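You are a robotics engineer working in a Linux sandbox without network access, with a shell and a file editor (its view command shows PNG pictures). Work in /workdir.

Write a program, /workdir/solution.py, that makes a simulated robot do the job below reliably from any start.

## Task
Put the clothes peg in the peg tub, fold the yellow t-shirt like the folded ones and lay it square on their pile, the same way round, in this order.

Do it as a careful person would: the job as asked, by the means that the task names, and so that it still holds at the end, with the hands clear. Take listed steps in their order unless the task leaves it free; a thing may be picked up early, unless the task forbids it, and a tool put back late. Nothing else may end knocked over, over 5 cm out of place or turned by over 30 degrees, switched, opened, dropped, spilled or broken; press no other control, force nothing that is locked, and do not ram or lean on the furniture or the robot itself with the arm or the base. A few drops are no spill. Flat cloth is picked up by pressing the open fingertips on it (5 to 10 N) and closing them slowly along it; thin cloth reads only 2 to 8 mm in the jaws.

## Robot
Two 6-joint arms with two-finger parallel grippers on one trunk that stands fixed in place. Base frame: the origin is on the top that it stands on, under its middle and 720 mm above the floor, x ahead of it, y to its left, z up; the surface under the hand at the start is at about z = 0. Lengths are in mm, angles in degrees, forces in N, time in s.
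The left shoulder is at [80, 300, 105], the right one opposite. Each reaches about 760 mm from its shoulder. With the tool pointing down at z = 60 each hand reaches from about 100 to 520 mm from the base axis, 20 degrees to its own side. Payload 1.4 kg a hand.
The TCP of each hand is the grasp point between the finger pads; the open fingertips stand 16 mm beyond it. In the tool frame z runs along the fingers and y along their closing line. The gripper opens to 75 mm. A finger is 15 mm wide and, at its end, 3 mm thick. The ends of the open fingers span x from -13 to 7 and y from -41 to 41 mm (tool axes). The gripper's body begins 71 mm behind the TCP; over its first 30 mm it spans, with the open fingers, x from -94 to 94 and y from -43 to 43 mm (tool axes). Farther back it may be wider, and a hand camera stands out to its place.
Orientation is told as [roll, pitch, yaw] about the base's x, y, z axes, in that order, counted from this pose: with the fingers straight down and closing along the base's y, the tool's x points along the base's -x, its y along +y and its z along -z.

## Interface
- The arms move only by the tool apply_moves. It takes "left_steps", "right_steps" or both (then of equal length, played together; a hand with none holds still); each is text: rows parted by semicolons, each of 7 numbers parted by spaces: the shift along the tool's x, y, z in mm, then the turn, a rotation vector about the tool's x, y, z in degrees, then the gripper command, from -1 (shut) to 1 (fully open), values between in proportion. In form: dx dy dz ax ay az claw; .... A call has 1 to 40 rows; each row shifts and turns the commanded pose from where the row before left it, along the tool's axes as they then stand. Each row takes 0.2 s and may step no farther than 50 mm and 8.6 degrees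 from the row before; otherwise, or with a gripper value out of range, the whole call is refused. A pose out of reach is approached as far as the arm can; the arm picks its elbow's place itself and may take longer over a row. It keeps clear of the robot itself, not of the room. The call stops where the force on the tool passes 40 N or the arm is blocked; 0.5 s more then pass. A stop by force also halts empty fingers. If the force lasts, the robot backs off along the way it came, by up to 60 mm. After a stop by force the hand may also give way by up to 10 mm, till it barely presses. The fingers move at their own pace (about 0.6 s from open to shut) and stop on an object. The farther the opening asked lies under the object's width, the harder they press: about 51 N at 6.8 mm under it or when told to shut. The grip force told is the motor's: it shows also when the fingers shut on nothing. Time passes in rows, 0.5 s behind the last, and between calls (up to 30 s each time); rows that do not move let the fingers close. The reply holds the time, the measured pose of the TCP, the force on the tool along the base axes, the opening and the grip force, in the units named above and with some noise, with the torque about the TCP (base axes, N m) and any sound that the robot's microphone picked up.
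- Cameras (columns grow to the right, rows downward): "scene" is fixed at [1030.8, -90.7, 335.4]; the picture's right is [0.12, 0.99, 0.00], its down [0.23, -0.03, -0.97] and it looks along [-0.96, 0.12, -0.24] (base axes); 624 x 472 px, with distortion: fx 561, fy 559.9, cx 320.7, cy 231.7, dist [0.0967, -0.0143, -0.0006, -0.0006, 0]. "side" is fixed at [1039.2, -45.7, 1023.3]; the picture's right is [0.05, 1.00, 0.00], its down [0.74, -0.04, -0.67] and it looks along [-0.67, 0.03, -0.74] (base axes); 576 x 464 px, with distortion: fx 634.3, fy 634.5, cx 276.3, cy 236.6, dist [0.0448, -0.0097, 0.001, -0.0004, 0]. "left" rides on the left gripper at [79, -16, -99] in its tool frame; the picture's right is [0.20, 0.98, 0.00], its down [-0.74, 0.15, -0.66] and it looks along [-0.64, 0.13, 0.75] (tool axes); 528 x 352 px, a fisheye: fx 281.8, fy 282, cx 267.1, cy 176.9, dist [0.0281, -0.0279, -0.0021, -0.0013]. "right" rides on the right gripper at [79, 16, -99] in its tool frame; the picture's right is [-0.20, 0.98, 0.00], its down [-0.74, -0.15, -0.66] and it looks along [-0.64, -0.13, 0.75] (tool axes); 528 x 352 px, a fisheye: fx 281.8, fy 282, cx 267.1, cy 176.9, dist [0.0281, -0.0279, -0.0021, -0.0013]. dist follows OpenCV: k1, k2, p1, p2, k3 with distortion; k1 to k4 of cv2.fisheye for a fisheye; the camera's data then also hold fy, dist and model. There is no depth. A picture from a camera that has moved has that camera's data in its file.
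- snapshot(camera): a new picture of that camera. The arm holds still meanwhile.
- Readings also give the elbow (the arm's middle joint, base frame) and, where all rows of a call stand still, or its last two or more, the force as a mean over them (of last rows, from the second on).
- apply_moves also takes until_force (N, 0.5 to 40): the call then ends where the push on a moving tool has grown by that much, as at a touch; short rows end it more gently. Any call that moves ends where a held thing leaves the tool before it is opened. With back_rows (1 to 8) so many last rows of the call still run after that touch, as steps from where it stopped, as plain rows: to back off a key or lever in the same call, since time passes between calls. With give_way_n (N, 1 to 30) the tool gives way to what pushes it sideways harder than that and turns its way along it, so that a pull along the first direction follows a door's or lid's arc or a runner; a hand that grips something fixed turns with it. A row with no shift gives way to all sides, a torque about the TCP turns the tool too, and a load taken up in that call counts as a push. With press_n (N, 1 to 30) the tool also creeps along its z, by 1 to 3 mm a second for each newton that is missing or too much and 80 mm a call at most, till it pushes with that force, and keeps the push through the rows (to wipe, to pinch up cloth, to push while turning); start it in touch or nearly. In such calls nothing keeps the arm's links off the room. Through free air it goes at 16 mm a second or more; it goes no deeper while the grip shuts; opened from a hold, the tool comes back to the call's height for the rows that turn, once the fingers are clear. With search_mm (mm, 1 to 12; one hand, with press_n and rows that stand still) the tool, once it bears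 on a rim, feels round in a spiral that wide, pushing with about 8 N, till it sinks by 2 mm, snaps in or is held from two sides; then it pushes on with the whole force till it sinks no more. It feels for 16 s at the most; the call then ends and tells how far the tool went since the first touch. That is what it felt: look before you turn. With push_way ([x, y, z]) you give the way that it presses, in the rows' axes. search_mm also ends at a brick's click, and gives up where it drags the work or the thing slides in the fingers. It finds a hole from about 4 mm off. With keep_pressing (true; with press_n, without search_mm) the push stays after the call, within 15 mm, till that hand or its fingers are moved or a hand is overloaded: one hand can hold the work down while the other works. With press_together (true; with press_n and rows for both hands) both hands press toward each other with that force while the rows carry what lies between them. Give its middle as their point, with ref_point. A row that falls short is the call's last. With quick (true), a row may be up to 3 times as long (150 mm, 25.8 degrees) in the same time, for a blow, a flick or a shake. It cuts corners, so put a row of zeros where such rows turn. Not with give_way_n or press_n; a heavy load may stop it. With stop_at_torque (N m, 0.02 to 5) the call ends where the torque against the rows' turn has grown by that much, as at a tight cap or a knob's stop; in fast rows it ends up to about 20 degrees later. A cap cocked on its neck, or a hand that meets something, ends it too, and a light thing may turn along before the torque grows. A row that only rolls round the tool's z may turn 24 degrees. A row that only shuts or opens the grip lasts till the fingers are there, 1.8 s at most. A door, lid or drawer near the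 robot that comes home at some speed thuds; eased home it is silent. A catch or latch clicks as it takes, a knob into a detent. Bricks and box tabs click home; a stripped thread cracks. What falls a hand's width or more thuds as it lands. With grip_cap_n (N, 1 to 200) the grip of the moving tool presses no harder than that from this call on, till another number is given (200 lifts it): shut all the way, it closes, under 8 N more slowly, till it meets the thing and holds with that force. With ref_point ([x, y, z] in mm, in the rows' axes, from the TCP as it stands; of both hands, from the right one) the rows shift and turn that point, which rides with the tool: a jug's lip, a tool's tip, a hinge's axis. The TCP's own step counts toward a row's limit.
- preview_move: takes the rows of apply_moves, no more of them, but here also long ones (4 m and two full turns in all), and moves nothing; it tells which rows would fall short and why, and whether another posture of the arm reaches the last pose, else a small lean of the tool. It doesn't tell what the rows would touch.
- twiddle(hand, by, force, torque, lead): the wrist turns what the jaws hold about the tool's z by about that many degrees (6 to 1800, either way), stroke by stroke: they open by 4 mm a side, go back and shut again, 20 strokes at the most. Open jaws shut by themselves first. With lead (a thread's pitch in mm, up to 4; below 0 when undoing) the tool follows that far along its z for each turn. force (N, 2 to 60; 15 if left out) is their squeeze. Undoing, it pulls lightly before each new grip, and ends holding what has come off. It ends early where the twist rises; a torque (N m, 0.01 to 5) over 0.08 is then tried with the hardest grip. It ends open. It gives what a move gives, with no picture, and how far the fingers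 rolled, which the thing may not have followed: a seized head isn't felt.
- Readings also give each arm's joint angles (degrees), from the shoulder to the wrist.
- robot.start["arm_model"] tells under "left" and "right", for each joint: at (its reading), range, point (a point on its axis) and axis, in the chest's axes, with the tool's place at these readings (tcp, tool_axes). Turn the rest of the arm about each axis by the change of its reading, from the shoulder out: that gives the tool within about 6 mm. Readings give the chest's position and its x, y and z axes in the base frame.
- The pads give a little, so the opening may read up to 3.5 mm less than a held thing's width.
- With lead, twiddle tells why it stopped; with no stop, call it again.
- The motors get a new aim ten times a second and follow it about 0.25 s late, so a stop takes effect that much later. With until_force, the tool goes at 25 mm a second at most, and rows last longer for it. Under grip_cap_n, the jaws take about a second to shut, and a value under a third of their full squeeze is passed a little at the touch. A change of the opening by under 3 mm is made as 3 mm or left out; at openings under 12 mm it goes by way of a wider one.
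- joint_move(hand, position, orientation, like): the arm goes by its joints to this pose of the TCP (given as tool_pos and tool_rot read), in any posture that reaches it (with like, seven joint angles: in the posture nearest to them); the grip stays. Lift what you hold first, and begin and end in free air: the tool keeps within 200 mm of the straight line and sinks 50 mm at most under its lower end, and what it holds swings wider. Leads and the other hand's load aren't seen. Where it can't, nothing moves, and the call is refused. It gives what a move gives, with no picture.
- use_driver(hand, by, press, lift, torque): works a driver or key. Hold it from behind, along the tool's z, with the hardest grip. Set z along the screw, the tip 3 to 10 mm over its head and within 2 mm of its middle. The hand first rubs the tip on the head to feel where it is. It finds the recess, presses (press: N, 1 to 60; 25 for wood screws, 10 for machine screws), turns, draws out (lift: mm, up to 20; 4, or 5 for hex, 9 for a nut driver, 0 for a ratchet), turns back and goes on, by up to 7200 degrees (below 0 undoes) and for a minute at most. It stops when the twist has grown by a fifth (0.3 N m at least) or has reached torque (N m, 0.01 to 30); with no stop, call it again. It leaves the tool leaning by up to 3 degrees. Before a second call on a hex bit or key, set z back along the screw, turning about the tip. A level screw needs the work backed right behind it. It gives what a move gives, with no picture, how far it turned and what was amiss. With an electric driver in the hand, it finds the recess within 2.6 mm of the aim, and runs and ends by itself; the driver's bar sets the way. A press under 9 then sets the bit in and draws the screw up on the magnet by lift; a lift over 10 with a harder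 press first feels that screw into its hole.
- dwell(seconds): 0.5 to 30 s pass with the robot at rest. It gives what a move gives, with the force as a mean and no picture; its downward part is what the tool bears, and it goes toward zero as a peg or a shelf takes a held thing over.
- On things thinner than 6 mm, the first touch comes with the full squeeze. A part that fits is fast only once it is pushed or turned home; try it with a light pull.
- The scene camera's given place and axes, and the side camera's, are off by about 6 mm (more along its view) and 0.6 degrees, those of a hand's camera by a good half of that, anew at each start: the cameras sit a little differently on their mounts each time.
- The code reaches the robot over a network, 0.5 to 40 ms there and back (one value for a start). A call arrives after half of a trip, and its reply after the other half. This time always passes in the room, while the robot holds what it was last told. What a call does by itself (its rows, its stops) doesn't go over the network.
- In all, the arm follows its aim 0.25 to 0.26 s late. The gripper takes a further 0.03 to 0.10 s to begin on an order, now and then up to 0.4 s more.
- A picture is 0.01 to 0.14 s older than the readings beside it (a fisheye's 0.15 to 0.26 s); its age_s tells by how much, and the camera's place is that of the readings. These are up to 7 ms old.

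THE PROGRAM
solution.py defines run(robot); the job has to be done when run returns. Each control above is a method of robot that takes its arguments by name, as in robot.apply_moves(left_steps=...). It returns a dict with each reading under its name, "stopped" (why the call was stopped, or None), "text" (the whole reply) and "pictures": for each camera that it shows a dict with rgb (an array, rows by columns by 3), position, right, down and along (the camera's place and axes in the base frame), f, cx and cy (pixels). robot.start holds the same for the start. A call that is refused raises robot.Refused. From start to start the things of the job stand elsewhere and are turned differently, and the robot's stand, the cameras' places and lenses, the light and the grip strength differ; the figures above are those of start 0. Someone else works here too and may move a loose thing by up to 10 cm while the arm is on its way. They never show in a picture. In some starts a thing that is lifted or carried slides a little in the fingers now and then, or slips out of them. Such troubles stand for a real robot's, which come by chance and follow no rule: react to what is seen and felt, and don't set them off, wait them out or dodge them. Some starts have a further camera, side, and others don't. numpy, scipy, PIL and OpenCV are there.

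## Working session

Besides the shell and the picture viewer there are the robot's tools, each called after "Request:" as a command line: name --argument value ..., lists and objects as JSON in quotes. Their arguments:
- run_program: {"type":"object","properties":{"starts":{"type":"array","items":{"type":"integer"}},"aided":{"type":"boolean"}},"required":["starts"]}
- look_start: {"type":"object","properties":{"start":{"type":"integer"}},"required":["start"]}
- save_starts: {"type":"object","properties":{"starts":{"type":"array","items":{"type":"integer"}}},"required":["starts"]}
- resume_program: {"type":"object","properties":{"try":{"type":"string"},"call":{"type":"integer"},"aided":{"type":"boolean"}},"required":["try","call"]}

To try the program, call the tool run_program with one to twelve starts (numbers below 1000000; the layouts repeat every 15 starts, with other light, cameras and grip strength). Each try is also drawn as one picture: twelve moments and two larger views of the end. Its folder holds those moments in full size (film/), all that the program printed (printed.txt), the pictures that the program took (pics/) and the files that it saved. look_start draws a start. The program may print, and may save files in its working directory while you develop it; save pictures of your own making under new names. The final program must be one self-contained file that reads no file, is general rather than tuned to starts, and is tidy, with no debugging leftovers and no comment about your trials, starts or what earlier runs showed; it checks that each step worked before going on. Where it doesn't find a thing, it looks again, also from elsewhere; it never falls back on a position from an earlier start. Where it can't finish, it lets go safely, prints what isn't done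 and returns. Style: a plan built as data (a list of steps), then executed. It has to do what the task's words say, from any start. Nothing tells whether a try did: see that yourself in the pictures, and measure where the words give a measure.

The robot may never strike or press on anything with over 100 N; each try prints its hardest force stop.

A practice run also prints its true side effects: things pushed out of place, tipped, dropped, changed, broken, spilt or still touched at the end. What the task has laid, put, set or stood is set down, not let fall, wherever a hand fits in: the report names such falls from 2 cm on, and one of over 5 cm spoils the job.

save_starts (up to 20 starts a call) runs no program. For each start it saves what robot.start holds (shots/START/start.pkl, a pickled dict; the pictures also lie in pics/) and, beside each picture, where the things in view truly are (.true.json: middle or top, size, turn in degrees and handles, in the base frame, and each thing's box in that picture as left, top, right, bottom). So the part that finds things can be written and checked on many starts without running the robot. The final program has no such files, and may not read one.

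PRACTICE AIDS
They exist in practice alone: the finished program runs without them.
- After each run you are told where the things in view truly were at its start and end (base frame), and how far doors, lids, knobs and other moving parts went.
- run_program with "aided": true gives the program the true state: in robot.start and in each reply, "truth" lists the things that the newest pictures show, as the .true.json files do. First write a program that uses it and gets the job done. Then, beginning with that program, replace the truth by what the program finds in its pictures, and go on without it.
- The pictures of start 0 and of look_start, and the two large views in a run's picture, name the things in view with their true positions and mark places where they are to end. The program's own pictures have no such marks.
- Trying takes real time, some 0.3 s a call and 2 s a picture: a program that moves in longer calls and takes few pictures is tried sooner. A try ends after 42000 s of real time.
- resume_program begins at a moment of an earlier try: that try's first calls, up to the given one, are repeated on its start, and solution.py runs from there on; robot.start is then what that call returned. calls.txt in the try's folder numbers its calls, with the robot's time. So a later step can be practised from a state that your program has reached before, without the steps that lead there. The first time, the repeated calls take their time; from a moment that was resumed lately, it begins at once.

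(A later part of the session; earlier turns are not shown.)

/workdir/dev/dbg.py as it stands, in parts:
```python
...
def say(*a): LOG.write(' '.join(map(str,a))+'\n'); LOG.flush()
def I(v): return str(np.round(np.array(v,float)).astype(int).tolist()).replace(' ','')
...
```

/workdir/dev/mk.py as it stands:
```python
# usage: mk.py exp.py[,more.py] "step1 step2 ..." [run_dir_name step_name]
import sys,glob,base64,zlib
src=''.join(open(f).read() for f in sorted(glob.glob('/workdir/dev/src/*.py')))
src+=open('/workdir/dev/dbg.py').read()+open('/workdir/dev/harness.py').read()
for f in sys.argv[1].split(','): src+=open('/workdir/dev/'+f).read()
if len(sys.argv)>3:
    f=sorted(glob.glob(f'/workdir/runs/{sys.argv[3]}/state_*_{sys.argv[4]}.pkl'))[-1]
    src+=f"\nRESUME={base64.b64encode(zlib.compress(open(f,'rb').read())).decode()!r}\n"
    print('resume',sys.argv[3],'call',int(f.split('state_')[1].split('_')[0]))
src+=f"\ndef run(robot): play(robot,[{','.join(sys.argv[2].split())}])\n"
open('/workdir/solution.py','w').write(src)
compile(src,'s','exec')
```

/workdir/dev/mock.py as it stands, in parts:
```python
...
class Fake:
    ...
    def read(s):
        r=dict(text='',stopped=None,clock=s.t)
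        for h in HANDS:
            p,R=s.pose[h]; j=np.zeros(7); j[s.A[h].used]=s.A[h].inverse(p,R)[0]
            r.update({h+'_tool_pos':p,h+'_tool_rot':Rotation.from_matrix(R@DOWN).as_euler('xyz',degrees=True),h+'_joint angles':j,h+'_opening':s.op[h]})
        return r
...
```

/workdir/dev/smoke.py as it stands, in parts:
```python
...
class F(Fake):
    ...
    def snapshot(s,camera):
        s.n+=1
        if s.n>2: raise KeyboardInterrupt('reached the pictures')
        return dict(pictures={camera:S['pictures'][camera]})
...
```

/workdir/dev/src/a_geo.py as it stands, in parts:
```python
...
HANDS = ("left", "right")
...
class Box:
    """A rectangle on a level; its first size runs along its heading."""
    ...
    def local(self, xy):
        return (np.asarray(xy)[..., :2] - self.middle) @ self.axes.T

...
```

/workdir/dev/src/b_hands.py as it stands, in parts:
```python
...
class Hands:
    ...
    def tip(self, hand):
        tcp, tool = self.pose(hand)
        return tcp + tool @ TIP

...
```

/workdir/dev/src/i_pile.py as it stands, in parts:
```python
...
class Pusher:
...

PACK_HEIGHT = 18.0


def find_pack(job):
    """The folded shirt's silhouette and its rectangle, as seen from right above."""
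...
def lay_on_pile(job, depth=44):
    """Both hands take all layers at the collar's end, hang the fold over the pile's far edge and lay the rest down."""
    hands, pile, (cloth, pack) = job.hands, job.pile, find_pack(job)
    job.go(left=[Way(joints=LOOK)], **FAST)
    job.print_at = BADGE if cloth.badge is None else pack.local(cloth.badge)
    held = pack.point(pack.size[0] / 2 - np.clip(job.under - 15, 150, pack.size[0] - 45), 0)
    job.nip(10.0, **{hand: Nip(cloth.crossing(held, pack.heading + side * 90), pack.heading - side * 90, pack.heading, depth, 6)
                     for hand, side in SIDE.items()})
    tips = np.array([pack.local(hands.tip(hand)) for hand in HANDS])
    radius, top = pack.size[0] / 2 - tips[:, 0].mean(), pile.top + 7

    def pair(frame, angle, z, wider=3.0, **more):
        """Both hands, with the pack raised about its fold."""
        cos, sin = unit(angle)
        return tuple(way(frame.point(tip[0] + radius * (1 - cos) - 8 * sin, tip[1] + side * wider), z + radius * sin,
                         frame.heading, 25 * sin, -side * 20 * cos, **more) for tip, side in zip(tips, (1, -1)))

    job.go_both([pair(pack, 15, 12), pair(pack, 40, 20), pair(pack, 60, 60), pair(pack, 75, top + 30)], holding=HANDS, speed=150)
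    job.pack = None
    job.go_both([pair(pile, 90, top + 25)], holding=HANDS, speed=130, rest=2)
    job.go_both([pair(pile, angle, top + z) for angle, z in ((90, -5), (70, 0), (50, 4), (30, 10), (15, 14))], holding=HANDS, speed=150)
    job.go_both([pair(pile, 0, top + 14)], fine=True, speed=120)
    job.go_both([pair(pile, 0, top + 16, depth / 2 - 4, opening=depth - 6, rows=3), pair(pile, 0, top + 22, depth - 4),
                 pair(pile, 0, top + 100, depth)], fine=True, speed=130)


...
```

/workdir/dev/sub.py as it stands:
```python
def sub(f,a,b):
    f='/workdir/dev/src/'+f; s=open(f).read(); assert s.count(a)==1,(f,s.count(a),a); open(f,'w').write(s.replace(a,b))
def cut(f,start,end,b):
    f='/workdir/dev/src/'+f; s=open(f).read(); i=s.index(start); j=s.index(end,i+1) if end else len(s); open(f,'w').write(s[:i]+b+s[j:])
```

View /workdir/view/a.png

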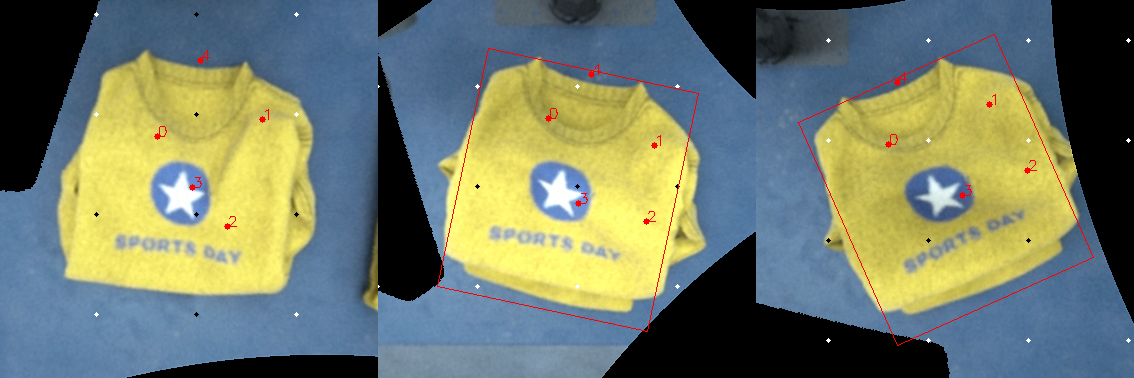

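```bash
cd /workdir; cat > /tmp/e1.py <<'EOF'
exec(open('/workdir/dev/sub.py').read())
f='i_pile.py'
sub(f,"def pair(frame, angle, z, wider=3.0, **more):","def pair(frame, angle, z, wider=3.0, beyond=0.0, **more):")
sub(f,"tip[0] + radius * (1 - cos) - 8 * sin,","tip[0] + radius * (1 - cos) + beyond,")
sub(f,"[pair(pack, 15, 12), pair(pack, 40, 20), pair(pack, 60, 60), pair(pack, 75, top + 30)]","[pair(pack, 15, 12), pair(pack, 40, 20, beyond=-5), pair(pack, 60, 60, beyond=-7), pair(pack, 75, top + 30)]")
sub(f,"[pair(pile, 90, top + 25)]","[pair(pile, 90, top + 35, beyond=10)]")
sub(f,"[pair(pile, angle, top + z) for angle, z in ((90, -5), (70, 0), (50, 4), (30, 10), (15, 14))]","[pair(pile, angle, top + z, beyond=beyond) for angle, z, beyond in DESCENT]")
sub(f,"PACK_HEIGHT = 18.0\n","PACK_HEIGHT = 18.0\n# How the pack is let down: its angle, how high it is held, and how far beyond its place; the last bit draws it taut.\nDESCENT = (90, 2, 14), (70, 2, 18), (50, 6, 20), (30, 10, 18), (15, 14, 12)\n")
EOF
python3 /tmp/e1.py; cat >> dev/x2.py <<'EOF'
_snap=snap
def snap(hands):
    hands.robot.snapshot(camera='scene'); s=THINGS['folded yellow t-shirt2']; f=Box(np.array(s['centre'][:2]),s['yaw']-90,np.array([244,215.])); t=THINGS['yellow t-shirt']; c=np.array(t['corners']+[t['neck']])
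    say('   in pile',I(np.c_[f.local(c),c[:,2]]),'tips',I([f.local(hands.tip(h)) for h in HANDS]))
EOF
python3 dev/mk.py x2.py "fold_in_half peek bring_pile lay_on_pile checked" 056_start174 fold_sides; ls runs/056_start174/state*fold_sides*; cat > dev/mk2.py <<'EOF'
EOF
sed -i "s/f'\/workdir\/runs\/{sys.argv\[3\]}\/state_\*_{sys.argv\[4\]}.pkl'))\[-1\]/f'\/workdir\/runs\/{sys.argv[3]}\/state_*_{sys.argv[4]}.pkl'))[int(sys.argv[5]) if len(sys.argv)>5 else -1]/" dev/mk.py; python3 dev/mk.py x2.py "fold_in_half peek bring_pile lay_on_pile checked" 056_start174 fold_sides 0
```

```text
resume 056_start174 call 356
runs/056_start174/state_130_fold_sides.pkl
runs/056_start174/state_356_fold_sides.pkl
resume 056_start174 call 130
```

Request:
resume_program --try "056_start174" --call 130 --aided true

```text
start 174: the program ran to its end; ended at 263 s after 62 calls; force stops 0; side effects: st pile was pushed out of place; picture: runs/063_start174/film.png
truly, at the start (base frame, mm): clothes peg middle [426.0, -77.0, 9.0], turned 175.0 degrees; tub top [290.0, -122.0, 4.0], turned 69.0 degrees; yellow t-shirt middle [203.0, 168.0, 26.0], its own corners (two of the hem, then the upper outer ends) [[249.0, 207.0, 6.0], [238.0, 154.0, 2.0], [184.0, 197.0, 1.0], [248.0, 29.0, 7.0]], the middle of its top edge [176.0, 120.0, 2.0], 20% lying open; peg tub middle [290.0, -122.0, 25.0], turned 69.0 degrees; price sign middle [363.0, -535.0, 48.0], turned 90.0 degrees; coin plate middle [415.0, -535.0, 38.0], turned 90.0 degrees; parts block middle [383.0, -535.0, 24.0], turned 90.0 degrees; chute plate middle [475.0, -535.0, 35.0], turned 90.0 degrees; centre rod middle [310.0, -535.0, 70.0], turned 90.0 degrees; dosing wheel middle [213.0, -535.0, 21.0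], turned 90.0 degrees; folded yellow t-shirt middle [295.0, 644.0, 31.0], turned 75.0 degrees; folded yellow t-shirt middle [301.0, 643.0, 52.0], turned 73.0 degrees; folded yellow t-shirt middle [302.0, 647.0, 10.0], turned 72.0 degrees; coin box middle [392.0, -661.0, 51.0], turned 105.0 degrees; domed lid middle [248.0, -665.0, 24.0], turned 90.0 degrees
truly, at the end (base frame, mm): clothes peg middle [481.0, -299.0, 13.0], turned -90.0 degrees; tub top [481.0, -297.0, 4.0], turned 90.0 degrees; yellow t-shirt middle [312.0, 273.0, 77.0], its own corners (two of the hem, then the upper outer ends) [[410.0, 218.0, 18.0], [243.0, 320.0, 70.0], [300.0, 267.0, 63.0], [275.0, 190.0, 63.0]], the middle of its top edge [182.0, 298.0, 64.0], 32% lying open; folded yellow t-shirt middle [287.0, 261.0, 52.0], turned 80.0 degrees; folded yellow t-shirt middle [286.0, 279.0, 31.0], turned 81.0 degrees; folded yellow t-shirt middle [291.0, 279.0, 10.0], turned 78.0 degrees; centre rod middle [310.0, -535.0, 70.0], turned 90.0 degrees; price sign middle [363.0, -535.0, 48.0], turned 90.0 degrees; dosing wheel middle [213.0, -535.0, 21.0], turned 90.0 degrees; coin plate middle [415.0, -535.0, 38.0], turned 90.0 degrees; parts block middle [383.0, -535.0, 24.0], turned 90.0 degrees; chute plate middle [475.0, -535.0, 35.0], turned 90.0 degrees; domed lid middle [248.0, -665.0, 24.0], turned 90.0 degrees; coin box middle [392.0, -661.0, 51.0], turned 105.0 degrees
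truly, parts that move: window handle turns from 0 (shut) to 90 (open) degrees: 0 at the start, 0 to 0 on the way, 0 at the end
```

```bash
cd /workdir; cut -c1-220 runs/063_start174/log.txt | grep -v 'push_pile\| view\|top_of_pile' | tail -34; cd dev; SIDE=5 python3 lastv.py 063
```

```text
[141 673s 190+1.7] find_pack |r [270,-475,377] h-44 t57 lv4 F[0,1,-8] op22.4
pack [276,-20] -6 [224,219] out [-15,8] badge [20,3] under 219 own [[-91,-70],[-58,46],[-17,-17],[5,-10]] top 38.0
== bring_pile
TOP rim [-116,-103] [115,106] out 3 rect [-1,2] -1 [221,198] badge [21,-4]
SEEN [308,636] -18 true [302,647]-18 [295,644]-15 [301,643]-17
PUSH [308,636] -18 -> [276,541] -18
TOP rim [-116,-114] [115,103] out 9 rect [1,-3] 3 [221,204] badge [23,-12]
SEEN [275,535] -16 true [277,562]-16 [270,559]-14 [270,540]-14
PUSH [275,535] -16 -> [318,520] -8
TOP rim [-114,-96] [117,116] out 10 rect [2,9] -2 [221,203] badge [23,-1]
SEEN [319,525] -10 true [319,556]-11 [313,549]-8 [314,531]-8
PUSH [319,525] -10 -> [300,256] -14
TOP rim [-129,-108] [104,105] out 16 rect [-10,1] 3 [222,200] badge [11,-5]
SEEN [289,258] -12 true [291,279]-12 [286,279]-9 [287,261]-10
== lay_on_pile
[171 724s 236+0.9] find_pack |r [270,-476,378] h-44 t57 lv4 F[0,0,-1] op22.4
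[174 727s 241+3.0] lay_on_pile |l [339,186,329] h95 t63 lv-37 F[-1,-4,-4] op0.0
   in pile [[-64,-393,11],[154,-379,24],[137,-160,16],[-92,-202,2],[-73,-276,5]] tips [[64,-64],[111,-728]]
[176 729s 243+1.9] nip |l [218,82,79]e[0,-1,1] h-6 t6 lv-6 F[1,0,3] op58.5 |r [197,-108,82]e[0,3,4] h-6 t6 lv6 F[3,0,4] op58.5
[177 730s 243+0.7] nip |l [219,82,42]e[1,0,1] h-6 t6 lv-6 F[1,-1,4] op58.5 |r [198,-109,46]e[1,2,4] h-6 t6 lv6 F[3,4,3] op58.5
[178 733s 244+0.7] nip |l [218,83,18]e[0,0,0] h-6 t6 lv-6 F[1,-1,2] op58.5 |r [197,-111,17]e[0,0,-1] h-6 t6 lv6 F[0,3,3] op58.5
[179 759s 246+2.0] nip |l [215,61,1]e[-1,5,2] h-6 t6 lv-6 F[0,4,11] op7.8 |r [200,-87,2]e[0,-2,4] h-6 t6 lv6 F[0,-5,14] op6.0
[180 796s 249+3.1] lay_on_pile |l [345,47,262]e[-3,-2,-1] h-9 t30 lv-8 F[-6,5,-10] op7.0 |r [332,-102,264]e[-1,2,1] h-3 t30 lv9 F[6,2,7] op3.4
   in pile [[81,-359,266],[158,-362,207],[185,-135,205],[66,-175,164],[86,-269,218]] tips [[94,-201],[107,-349]]
[182 830s 252+3.2] lay_on_pile |l [423,309,274]e[-1,-2,-1] h-12 t31 lv1 F[-2,0,-4] op7.0 |r [393,157,272]e[-2,-3,-2] h-5 t54 lv35 F[-1,-3,-3] op3.4
   in pile [[89,-86,269],[150,-104,244],[221,126,219],[81,87,240],[111,5,230]] tips [[126,71],[122,-84]]
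[184 863s 255+2.8] lay_on_pile |l [257,344,122]e[2,-2,2] h-14 t21 lv-19 F[0,0,2] op7.0 |r [229,196,119]e[4,0,-1] h-9 t21 lv19 F[4,10,5] op3.4
   in pile [[-96,63,106],[5,-123,81],[166,14,13],[70,132,86],[-81,10,94]] tips [[-44,77],[-46,-74]]
[186 879s 256+1.2] lay_on_pile |l [241,350,74]e[3,0,1] h-12 t20 lv-20 F[1,0,4] op7.0 |r [209,200,72]e[1,1,-1] h-12 t20 lv20 F[5,12,3] op3.4
   in pile [[-116,66,69],[-4,-128,68],[165,16,16],[61,131,87],[-106,12,64]] tips [[-61,79],[-66,-74]]
[188 901s 259+2.2] lay_on_pile |l [244,392,155]e[-2,2,-4] h-15 t15 lv-7 F[0,3,1] op37.7 |r [194,158,164]e[-5,-1,5] h-12 t20 lv20 F[-4,-9,-6] op37.7
   in pile [[-101,-88,76],[133,-67,82],[71,126,85],[-94,108,71],[-110,18,64]] tips [[-65,121],[-74,-118]]
== checked
ONPILE rim [-122,-125] [144,137] out 32 rect [13,7] 2 [244,239] badge [1,15] was [20,3] |true [[-101,-88],[133,-67],[71,126],[-94,108]] neck [-110,18] top 133.0 slab [-2,2] 2
```

View /workdir/view/a.png

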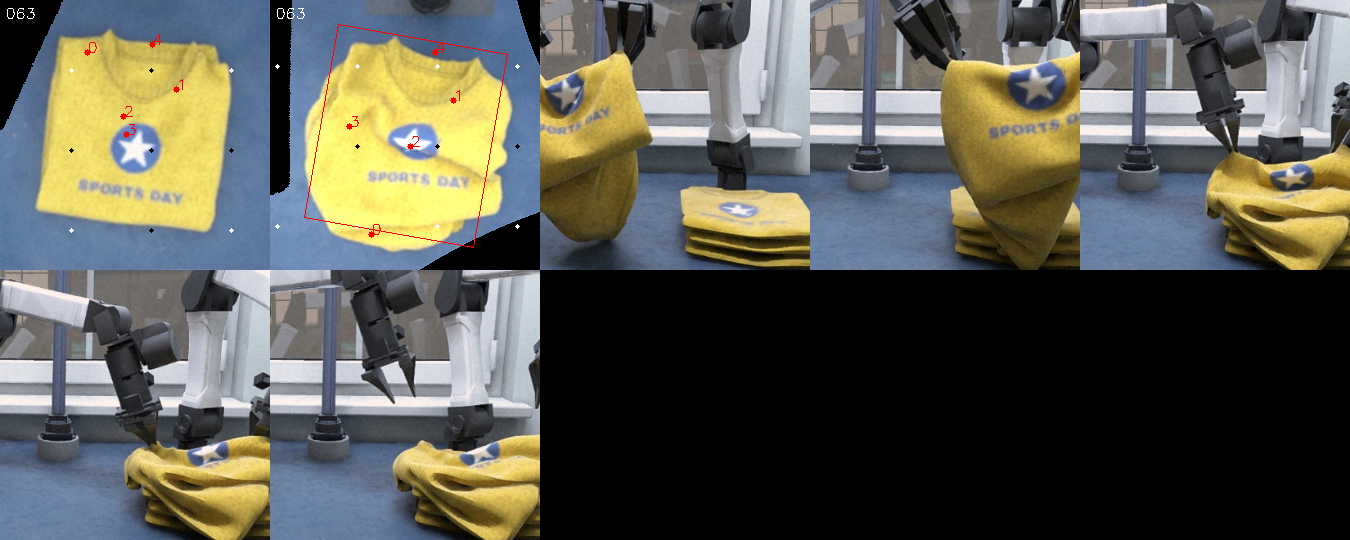

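```bash
cd /workdir; wc -l dev/src/*.py; cat dev/src/i_pile.py; cat dev/src/j_plan.py
```

```text
  301 dev/src/a_geo.py
  216 dev/src/b_hands.py
  124 dev/src/c_calib.py
  177 dev/src/d_vision.py
   98 dev/src/e_shirt.py
  299 dev/src/f_job.py
  263 dev/src/g_spread.py
   98 dev/src/h_fold.py
  230 dev/src/i_pile.py
   75 dev/src/j_plan.py
 1881 total


# ---------------------------------------------------------------- sliding the pile

SPIN = 87.0  # the mean distance of the pile's weight from its middle
BODY = np.array([[-94, 43, -71], [-94, -43, -71], [-94, 43, -101], [-94, -43, -101], [95, 0, -110]])  # of the gripper
MOTOR = 46.0  # the radius of the wrist's outer motor, and how far out from the tool's axis its middle lies


@dataclass(frozen=True)
class Pusher:
    """A side of the fingers to push with."""
    twist: float  # the tool's heading, counted from the push's
    slope: float  # the tilt at which that side stands upright
    least: float  # the least tilt at which the gripper clears the pile
    opening: float
    half: float  # from the middle of the fingertips to that side


BROAD = Pusher(180, 14, -24, OPEN, 10), Pusher(0, 34, 0, OPEN, 10)
NARROW = Pusher(90, 14, -24, 0, 3),


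def to_walls(job, points):
    """How far points lie from the walls behind the table and on its left."""
    return (job.table.local(points) * [1, -1] + job.table.size / 2).min(-1)


def pushing(job, place, toward, offset, pusher, back=0.0):
    """The fingers behind the pile, their side as upright as the arm and the walls allow."""
    arm, heading, depth = job.hands.arms["left"], place.heading + toward, place.size[toward // 90 % 2] / 2 - 5
    tilts = np.r_[pusher.slope + 4:pusher.least - 1:-2.0]
    tools = np.array([swung(tool_axes(heading + pusher.twist), heading, tilt) for tilt in tilts])
    behind = depth + pusher.half + back + place.top * np.tan(np.radians(np.maximum(pusher.slope - tilts, 0)))
    tips = np.c_[place.middle + offset * unit(heading + 90) - behind[:, None] * unit(heading), np.zeros(len(tilts))]
    tcps = tips - tools @ TIP
    motors = (tcps - tools @ (arm.hand + [0, 0, 35]))[:, :2] + MOTOR * unit(arm.azimuth(tips[0]))
    room = np.min([to_walls(job, motors) - MOTOR, to_walls(job, tips), *(to_walls(job, tcps + tools @ point) for point in BODY)], 0)
    fits = (arm.inverse(tcps, tools)[1] > MARGIN + 1) & (room > 10)
    return Way(tips[fits.argmax()], tools[fits.argmax()], pusher.opening) if fits.any() else None


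def push_ways(job, places, toward, offset, pushers):
    """The waypoints that push the pile through some places, if the arm gets to all of them."""
    for pusher in pushers:
        ways = [pushing(job, place, toward, offset, pusher, back) for place, back in
                ((places[0], 27), *product(places[1:], [0]), (places[-1], 24))]
        if all(ways):
            return ways
    return None


def misfit(goal, middle, heading):
    """How far a place of the pile lies from a goal; a turn counts by what it does to the pile's rim."""
    return np.hypot(np.linalg.norm(middle - goal.middle, axis=-1), 1.6 * (heading - goal.heading))


def plan_push(job, goal):
    """The steady push that brings the pile nearest to a goal: its waypoints, and where it leaves the pile."""
    pile, column, share = job.pile, job.hands.arms["left"].base, np.linspace(0, 1, 9)[:, None]
    faces = [toward for toward in (0, 90, 180, 270) if any(push_ways(job, [pile], toward, offset, BROAD) for offset in (0, -35, 35))]
    toward, slant, turned, length = (a.ravel() for a in np.meshgrid(faces, np.r_[-8:9:4.0], np.r_[-40:41:4.0], np.r_[15:440:15.0]))
    offsets = -SPIN ** 2 * np.radians(turned) / length - pile.size[toward // 90 % 2] / 2 * np.tan(np.radians(slant))
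    headings = pile.heading + share * turned
    middles = pile.middle + (share * length * np.sinc(share * turned / 360) * unit(toward + slant + (pile.heading + headings) / 2)).transpose(1, 2, 0)
    beyond = [np.abs(((column - middles) * unit(headings.T + 90 * axis).T).sum(-1)) - pile.size[axis] / 2 for axis in (0, 1)]
    clear = np.hypot(*np.maximum(beyond, 0)).min(0) > min(72, pile.outside(column) - 2)
    order = np.argsort(misfit(goal, middles[-1], headings[-1]) ** 2 + (slant / 1.5) ** 2 + (offsets / 4) ** 2)
    for index in order[(clear & (np.abs(offsets) < 46) & (job.table.outside(middles[-1]) < -110))[order]][:500]:
        places = [replace(pile, middle=middle, heading=heading) for middle, heading in zip(middles[:, index], headings[:, index])]
        ways = push_ways(job, places, toward[index], offsets[index], BROAD)
        if ways:
            return ways, places[-1]
    raise Trouble("the left hand can't get behind the pile")


def top_of_pile(job):
    job.go(right=[Way(joints=ASIDE)], **FAST)
    picture = job.view("left", at_height(job.pile.middle, job.pile.top), 380, opening=0)
    return Cloth([picture], job.table, job.pack, job.pile.top, job.pile.middle)


def see_pile(job):
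    """Brings the pile's place up to date by the rim and the print of its top shirt."""
    pile, top = job.pile, top_of_pile(job)
    seen = top.rectangle(pile.heading)
    if top.badge is None or norm(seen.middle - pile.middle) > 230 or np.abs(seen.size - pile.size).max() > 70:
        raise Trouble("the pile of folded t-shirts isn't to be seen")
    job.pile = replace(pile, middle=top.badge - job.badge @ seen.axes, heading=seen.heading)
    if norm(job.pile.middle - pile.middle) > 80:
        see_pile(job)


def push_pile(job, ways, place, gap=3.0):
    """One push with the fingertips just over the table, and a look at where it has left the pile."""
    first, clear = ways[0], ways[-1]

    def above(way, z, xy=None):
        return replace(way, tip=at_height(way.tip if xy is None else xy, z))

    job.go(left=[above(first, 190, job.pile.middle), above(first, 115)], right=[Way(joints=ASIDE), Way()], **FAST)
    job.go(left=[above(first, 65)])
    job.go(left=[above(first, -9)], fine=True, touching=True, speed=120)
    felt = job.hands.tip("left")[2]
    if felt > 11:
        raise Trouble("something is in the way of the left hand")
    *through, last = (above(way, gap + felt * share) for way, share in zip(ways, np.linspace(1, 0.4, len(ways))))
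    job.pile = replace(place, middle=(job.pile.middle + place.middle) / 2)
    job.go(left=[*through, Way(rows=2), last], fine=True, touching=True, speed=110)
    job.pile = place
    job.go(left=[above(clear, 125), above(clear, 190, (clear.tip[:2] + place.middle) / 2)], **BRISK)
    see_pile(job)


def slide_pile(job, goal, within):
    """Pushes the pile till it stands `within` so many mm of a goal, or no push brings it much nearer."""
    gap = 3.0
    for _ in range(6):
        off = misfit(goal, job.pile.middle, job.pile.heading)
        if off < within:
            return
        ways, place = plan_push(job, goal)
        if misfit(goal, place.middle, place.heading) > off - 10:
            break
        try:
            push_pile(job, ways, place, gap)
        except Trouble as trouble:
            print(f"The pile is pushed anew: {trouble}.")
            gap += 3
            job.recover()
            see_pile(job)
    if misfit(goal, job.pile.middle, job.pile.heading) > 2 * within:
        raise Trouble("the pile doesn't stand where it should")


def make_way(job):
    """Slides the pile toward the wall, where it would leave the fingers too little room at the spread shirt's sleeve."""
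    if job.pile.outside(BED.point(*SLEEVE.T)).min() < 40:
        job.pile_home = job.pile_home or job.pile
        slide_pile(job, replace(job.pile, middle=np.array([315.0, 392.0]), heading=0.0), 18)


def bring_pile(job):
    """Slides the pile off the wall, past the arm's column and up beside the folded shirt, where both hands reach it."""
    see_pile(job)
    job.pile_home = job.pile_home or job.pile
    goal = replace(job.pile, middle=np.array([305, max(job.pack.middle[1] + 275, 240)]), heading=-15.0)
    if job.pile.middle[1] > goal.middle[1] + 80 and not push_ways(job, [job.pile], 270, 0, BROAD):
        places = [replace(job.pile, middle=job.pile.point(0, across)) for across in np.r_[0:-101:-25]]
        ways = push_ways(job, places, 270, 0, NARROW)
        if ways:
            push_pile(job, ways, places[-1])
    y = job.pile.middle[1]
    if y > 400 and job.pile.point(0, 300 - y)[0] < 230:
        push_pile(job, *plan_push(job, replace(job.pile, middle=np.array([315, y - 30]), heading=-5.0)))
    slide_pile(job, goal, 40)


def put_pile_back(job):
    if job.pile_home:
        see_pile(job)
        slide_pile(job, job.pile_home, 22)


# ---------------------------------------------------------------- on to the pile

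PACK_HEIGHT = 18.0
# How the pack is let down: its angle, how high it is held, and how far beyond its place; the last bit draws it taut.
DESCENT = (90, 2, 14), (70, 2, 18), (50, 6, 20), (30, 10, 18), (15, 14, 12)


def find_pack(job):
    """The folded shirt's silhouette and its rectangle, as seen from right above."""
    job.go(right=[Way(joints=ASIDE)], **FAST)
    picture = job.view("left", at_height(job.pack.middle, 0), 430, opening=0)
    cloth = Cloth([picture], job.table, job.pile, PACK_HEIGHT)
    job.pack = cloth.rectangle(job.pack.heading)
    return cloth, job.pack


def check_pack(job):
    """The folded shirt has to be of the pile's size, with nothing sticking out and the print in its place."""
    cloth, pack = find_pack(job)
    if not (215 < pack.size[0] < 262 and 192 < pack.size[1] < 236):
        raise Trouble("the folded t-shirt isn't of the size of those on the pile")
    if pack.outside(cloth.rim).max() > 15:
        raise Trouble("something sticks out of the folded t-shirt")
    if cloth.badge is None or np.any(np.abs(pack.local(cloth.badge) - [25, -5]) > 22):
        raise Trouble("the folded t-shirt's front doesn't lie square on top")


def lay_on_pile(job, depth=44):
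    """Both hands take all layers at the collar's end, hang the fold over the pile's far edge and lay the rest down."""
    hands, pile, (cloth, pack) = job.hands, job.pile, find_pack(job)
    job.go(left=[Way(joints=LOOK)], **FAST)
    job.print_at = BADGE if cloth.badge is None else pack.local(cloth.badge)
    held = pack.point(pack.size[0] / 2 - np.clip(job.under - 15, 150, pack.size[0] - 45), 0)
    job.nip(10.0, **{hand: Nip(cloth.crossing(held, pack.heading + side * 90), pack.heading - side * 90, pack.heading, depth, 6)
                     for hand, side in SIDE.items()})
    tips = np.array([pack.local(hands.tip(hand)) for hand in HANDS])
    radius, top = pack.size[0] / 2 - tips[:, 0].mean(), pile.top + 7

    def pair(frame, angle, z, wider=3.0, beyond=0.0, **more):
        """Both hands, with the pack raised about its fold."""
        cos, sin = unit(angle)
        return tuple(way(frame.point(tip[0] + radius * (1 - cos) + beyond, tip[1] + side * wider), z + radius * sin,
                         frame.heading, 25 * sin, -side * 20 * cos, **more) for tip, side in zip(tips, (1, -1)))

    job.go_both([pair(pack, 15, 12), pair(pack, 40, 20, beyond=-5), pair(pack, 60, 60, beyond=-7), pair(pack, 75, top + 30)], holding=HANDS, speed=150)
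    job.pack = None
    job.go_both([pair(pile, 90, top + 35, beyond=10)], holding=HANDS, speed=130, rest=2)
    job.go_both([pair(pile, angle, top + z, beyond=beyond) for angle, z, beyond in DESCENT], holding=HANDS, speed=150)
    job.go_both([pair(pile, 0, top + 14)], fine=True, speed=120)
    job.go_both([pair(pile, 0, top + 16, depth / 2 - 4, opening=depth - 6, rows=3), pair(pile, 0, top + 22, depth - 4),
                 pair(pile, 0, top + 100, depth)], fine=True, speed=130)


def check_pile(job):
    """The shirt has to lie within the pile's edges, square, and with its print where it was before the lay."""
    pile = job.pile = replace(job.pile, top=job.pile.top + PACK_HEIGHT)
    top = top_of_pile(job)
    if top.badge is None or np.any(np.abs(pile.local(top.badge) - job.print_at) > 22):
        raise Trouble("the t-shirt doesn't lie in the middle of the pile")
    job.badge = pile.local(top.badge)
    if pile.outside(top.rim).max() > 45:
        raise Trouble("the t-shirt hangs over the pile's edge")


def take_off_pile(job):
    pass


# ---------------------------------------------------------------- the plan

def clear_hands(job):
    job.go(**{hand: [Way(joints=LOOK, opening=OPEN)] for hand in HANDS}, **FAST)


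@dataclass
class Step:
    """A step raises Trouble where it finds that it hasn't worked; the plan then goes back and tries again."""
    aim: str
    action: object
    tries: int = 3
    back_to: object = None  # the action to go on with after a failure, if not the step's own
    remedy: object = None  # what has to be done before that
    needed: bool = True  # whether the steps after it depend on it


PLAN = [
    Step("find the table", look_round),
    Step("find the pile", find_the_pile, back_to=look_round),
    Step("put the clothes peg in the peg tub", put_peg_in_tub, tries=6),
    Step("set the peg tub aside", make_room, back_to=put_peg_in_tub, needed=False),
    Step("spread the t-shirt out", spread_shirt, tries=2),
    Step("fold the t-shirt's sides in", fold_sides, tries=6, back_to=spread_shirt),
    Step("fold the t-shirt in half", fold_in_half, tries=5, back_to=fold_sides),
    Step("get the t-shirt folded like those on the pile", check_pack, tries=6, back_to=spread_shirt, needed=False),
    Step("lay the t-shirt on the pile", lay_on_pile, tries=4, back_to=check_pack),
    Step("get the t-shirt square on the pile", check_pile, tries=4, back_to=spread_shirt, remedy=take_off_pile),
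]
TIDY_UP = [
    Step("put the peg tub back", put_tub_back, tries=4, needed=False),
    Step("take the hands clear", clear_hands),
]


def attempt(job, action):
    """Tells whether an action worked; where it didn't, the hands let go safely."""
    for work in action, Robot.recover:
        try:
            work(job)
            return work is action
        except (Trouble, job.hands.robot.Refused) as trouble:
            print(f"Trouble: {trouble}.")
    return False


def execute(job, plan):
    """Works through a plan; gives the aims that it didn't reach."""
    actions, failures, undone, index = [step.action for step in plan], [0] * len(plan), {}, 0
    while index < len(plan):
        step = plan[index]
        undone.pop(index, None)
        if attempt(job, step.action):
            index += 1
            continue
        failures[index] += 1
        if failures[index] < step.tries:
            if step.remedy:
                attempt(job, step.remedy)
            index = actions.index(step.back_to or step.action)
        elif step.needed:
            undone.update({later: plan[later].aim for later in range(index, len(plan))})
            break
        else:
            undone[index] = step.aim
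            index += 1
    return list(undone.values())


def run(robot):
    job = Robot(robot)
    undone = execute(job, PLAN) + execute(job, TIDY_UP)
    print("Not done: " + "; ".join(undone) + "." if undone else "The job is done.")
```

```bash
cd /workdir; cat dev/src/h_fold.py; cat dev/x2.py; cat dev/mk.py
```

```text
# ---------------------------------------------------------------- folding

HALF = 240.0  # the length of the folded shirt
# The shoulders' way over the crease, so low that the sleeves can't swing out:
# the angle, the height as a share of the radius, and the tools' lean, roll and tilt.
ARC = (50, 0.3, 42, 62, 25), (95, 0.36, 42, 95, 15), (130, 0.33, 40, 122, 5), (160, 0.2, 38, 143, 0)


def look_at_shirt(job):
    cloth = job.cloth(z=7)
    follow(job, cloth)
    return cloth, job.shirt


def fold_inward(job, hand, nip, shift):
    """Takes an edge over the crease and a little way along the shirt, and wipes it off the fingers."""
    frame, side = job.shirt, SIDE[hand]
    job.go(**{other(hand): [Way(joints=ASIDE)]}, **FAST)
    heading, tilt = job.nip(**{hand: nip})[hand]
    along, out = frame.local(job.hands.tip(hand))
    radius, mirrored = max(side * out - CREASE, 12), 2 * frame.heading - heading

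    def at(angle, z, arch=0.0, beyond=0.0, **more):
        share = angle / 180
        xy = frame.point(along + shift * (1 - unit(angle)[0]) / 2, side * (CREASE + radius * unit(angle)[0]))
        tool = tool_axes(heading + (mirrored - heading) * share, tilt, side * 22 * share)
        z += arch * radius + 9 * share + dip(tool, 8)
        return Way(at_height(xy + beyond * unit(mirrored - side * 90), z), tool, **more)

    job.go(**{hand: [at(45, 8, 0.55), at(90, 8, 0.8), at(135, 8, 0.55), at(180, 12)]}, holding=[hand], quick=True, speed=160)
    job.go(**{hand: [at(180, 7), at(180, 7, 0, 4, opening=14), at(180, 9, 0, 40), at(180, 70, 0, 56)]}, fine=True, speed=150)


def fold_side(job, hand, cloth):
    """Folds in a sleeve, or else what sticks out farthest on its side."""
    frame, side = job.shirt, SIDE[hand]
    along, out = (frame.local(cloth.rim) * [1, side]).T
    widest = out[along > 270].max(initial=0)
    if widest < HALF_WIDTH:
        edge = cloth.rim[(out - cramped(job, cloth.rim)).argmax()]
        return fold_inward(job, hand, Nip(edge, frame.heading - side * 90, frame.heading, 22, 5), 0)
    short = np.maximum(widest - max(0.37 * (widest - HALF_WIDTH), 6) - out, 0)
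    edge = cloth.rim[(np.abs(along - 315) + 8 * short + 20 * cramped(job, cloth.rim)).argmin()]
    inward = frame.heading - side * np.clip(-side * wrap(bearing(cloth.around(edge, 60) - edge) - frame.heading), 60, 125)
    return fold_inward(job, hand, Nip(edge, inward, inward + side * 90), min(8, LENGTH - 140 - frame.local(edge)[0]))


def fold_sides(job):
    """Folds both sides in, till nothing sticks out beyond the creases."""
    for _ in range(6):
        cloth, frame = look_at_shirt(job)
        along, across = frame.local(cloth.rim).T
        if cloth.face < 0 or along.min() > 90 + job.slack or along.max() < LENGTH - 45:
            raise Trouble("the t-shirt no longer lies at its full length")
        wide = [hand for hand, side in SIDE.items() if (side * across).max() > CREASE + 24]
        if not wide:
            return
        try:
            fold_side(job, wide[0], cloth)
        except Trouble as trouble:
            print(f"A side is folded anew: {trouble}.")
            job.recover()
    raise Trouble("the t-shirt's sides aren't folded in")


def fold_in_half(job):
    """Both hands draw the shirt out by its shoulders, and take them over to the hem."""
    hands, (cloth, frame) = job.hands, look_at_shirt(job)
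    foot = frame.local(cloth.crossing(frame.point(HALF, 0), frame.heading + 180))[0] - job.slack
    lower = np.interp(foot, [5, 45], [HALF + 4, HALF - 19])  # from the hem to the crease, less where the hem is turned up

    def shoulder(side):
        along = min(LENGTH - 30, table_end(job, frame, side * CREASE) - 25)
        edge = cloth.crossing(frame.point(along, 0), frame.heading + side * 90)
        return Nip(edge, frame.heading - side * 122, frame.heading - side * 32, 36, 9)

    job.nip(**{hand: shoulder(side) for hand, side in SIDE.items()})
    tips = np.array([frame.local(hands.tip(hand)) for hand in HANDS])
    held_at, half = tips[:, 0].mean(), max(np.ptp(tips[:, 1]) / 2 + 6, 72)
    within_reach = [along for along in np.r_[held_at:700:2.0]
                    if all(hands.arms[hand].radius(frame.point(along, side * half)) < 610 for hand, side in SIDE.items())]
    drawn = min(275 - frame.point(lower / 2, 0)[0], max(within_reach, default=held_at) - held_at)
    crease, radius = lower + drawn, held_at - lower

    def pair(angle, z, lean, roll, tilt=0.0, wider=0.0, beyond=0.0):
        left = 1 - angle / 180
        along = crease + radius * unit(angle)[0] + 6 * (1 - left) - beyond
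        return tuple(way(frame.point(along + (tip[0] - held_at) * unit(angle)[0], tips[:, 1].mean() * left + side * (half + wider)),
                         z, frame.heading, tilt, -side * lean, side * roll) for tip, side in zip(tips, (1, -1)))

    arc = [pair(angle, 18 + share * radius, *turned) for angle, share, *turned in ARC]
    job.go_both([pair(0, 30, 15, 32, 18, beyond=drawn - 15), pair(8, 40, 22, 34, 32)], holding=HANDS, speed=150)
    job.go_both([*arc, pair(180, 24, 36, 152)], holding=HANDS, quick=True, speed=170)
    job.go_both([(Way(opening=22),) * 2, pair(180, 32, 34, 150, 0, 22), pair(180, 75, 30, 140, 0, 40),
                 pair(180, 150, 15, 110, 10, 60, -40)], quick=True, speed=200)
    job.pack, job.under = replace(frame, middle=frame.point(crease - HALF / 2, 0)), lower - max(foot, 0)
SNAP=('lay_on_pile',)
def print(*a): say('P:',*[str(x)[:130] for x in a])
def slabs(): return ' '.join(f"{I(THINGS[k]['centre'][:2])}{THINGS[k]['yaw']-90:.0f}" for k in sorted(THINGS) if k.startswith('folded'))
_pp=push_pile
def push_pile(job,w,p,*g):
    a=job.pile; say('PUSH',I(a.middle),round(a.heading),'->',I(p.middle),round(p.heading)); _pp(job,w,p,*g)
_sp=see_pile
def see_pile(job):
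    try: return _sp(job)
    finally: p=job.pile; say('SEEN',I(p.middle),round(p.heading),'true',slabs())
_fp=find_pack
def find_pack(job):
    c,p=_fp(job); o=p.outside(c.rim); t=THINGS['yellow t-shirt']
    if sys._getframe(1).f_code.co_name!='lay_on_pile':
        say('pack',I(p.middle),round(p.heading),I(p.size),'out',I([o.min(),o.max()]),'badge',c.badge is not None and I(p.local(c.badge)),'under',round(job.under),'own',I(p.local(np.array(t['own_corners']))),'top',t['top_z'])
    return c,p
def peek(job): find_pack(job)
_tp=top_of_pile
def top_of_pile(job):
    c=_tp(job); p=job.pile; o=p.local(c.rim); r=c.rectangle(p.heading)
    info=('rim',I(o.min(0)),I(o.max(0)),'out',round(p.outside(c.rim).max()),'rect',I(p.local(r.middle)),round(r.heading-p.heading),I(r.size),'badge',c.badge is not None and I(p.local(c.badge)))
    if sys._getframe(1).f_code.co_name=='check_pile':
        s=THINGS['folded yellow t-shirt2']; f=Box(np.array(s['centre'][:2]),s['yaw']-90,np.array([244,215.])); t=THINGS['yellow t-shirt']
        say('ONPILE',*info,'was',I(job.print_at),'|true',I(f.local(np.array(t['corners']))),'neck',I(f.local(np.array(t['neck']))),'top',t['top_z'],'slab',I(job.pile.local(f.middle)),round(f.heading-job.pile.heading))
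    else: say('TOP',*info)
    return c
def checked(job): attempt(job,check_pile)
_snap=snap
def snap(hands):
    hands.robot.snapshot(camera='scene'); s=THINGS['folded yellow t-shirt2']; f=Box(np.array(s['centre'][:2]),s['yaw']-90,np.array([244,215.])); t=THINGS['yellow t-shirt']; c=np.array(t['corners']+[t['neck']])
    say('   in pile',I(np.c_[f.local(c),c[:,2]]),'tips',I([f.local(hands.tip(h)) for h in HANDS]))
# usage: mk.py exp.py[,more.py] "step1 step2 ..." [run_dir_name step_name]
import sys,glob,base64,zlib
src=''.join(open(f).read() for f in sorted(glob.glob('/workdir/dev/src/*.py')))
src+=open('/workdir/dev/dbg.py').read()+open('/workdir/dev/harness.py').read()
for f in sys.argv[1].split(','): src+=open('/workdir/dev/'+f).read()
if len(sys.argv)>3:
    f=sorted(glob.glob(f'/workdir/runs/{sys.argv[3]}/state_*_{sys.argv[4]}.pkl'))[int(sys.argv[5]) if len(sys.argv)>5 else -1]
    src+=f"\nRESUME={base64.b64encode(zlib.compress(open(f,'rb').read())).decode()!r}\n"
    print('resume',sys.argv[3],'call',int(f.split('state_')[1].split('_')[0]))
src+=f"\ndef run(robot): play(robot,[{','.join(sys.argv[2].split())}])\n"
open('/workdir/solution.py','w').write(src)
compile(src,'s','exec')
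```

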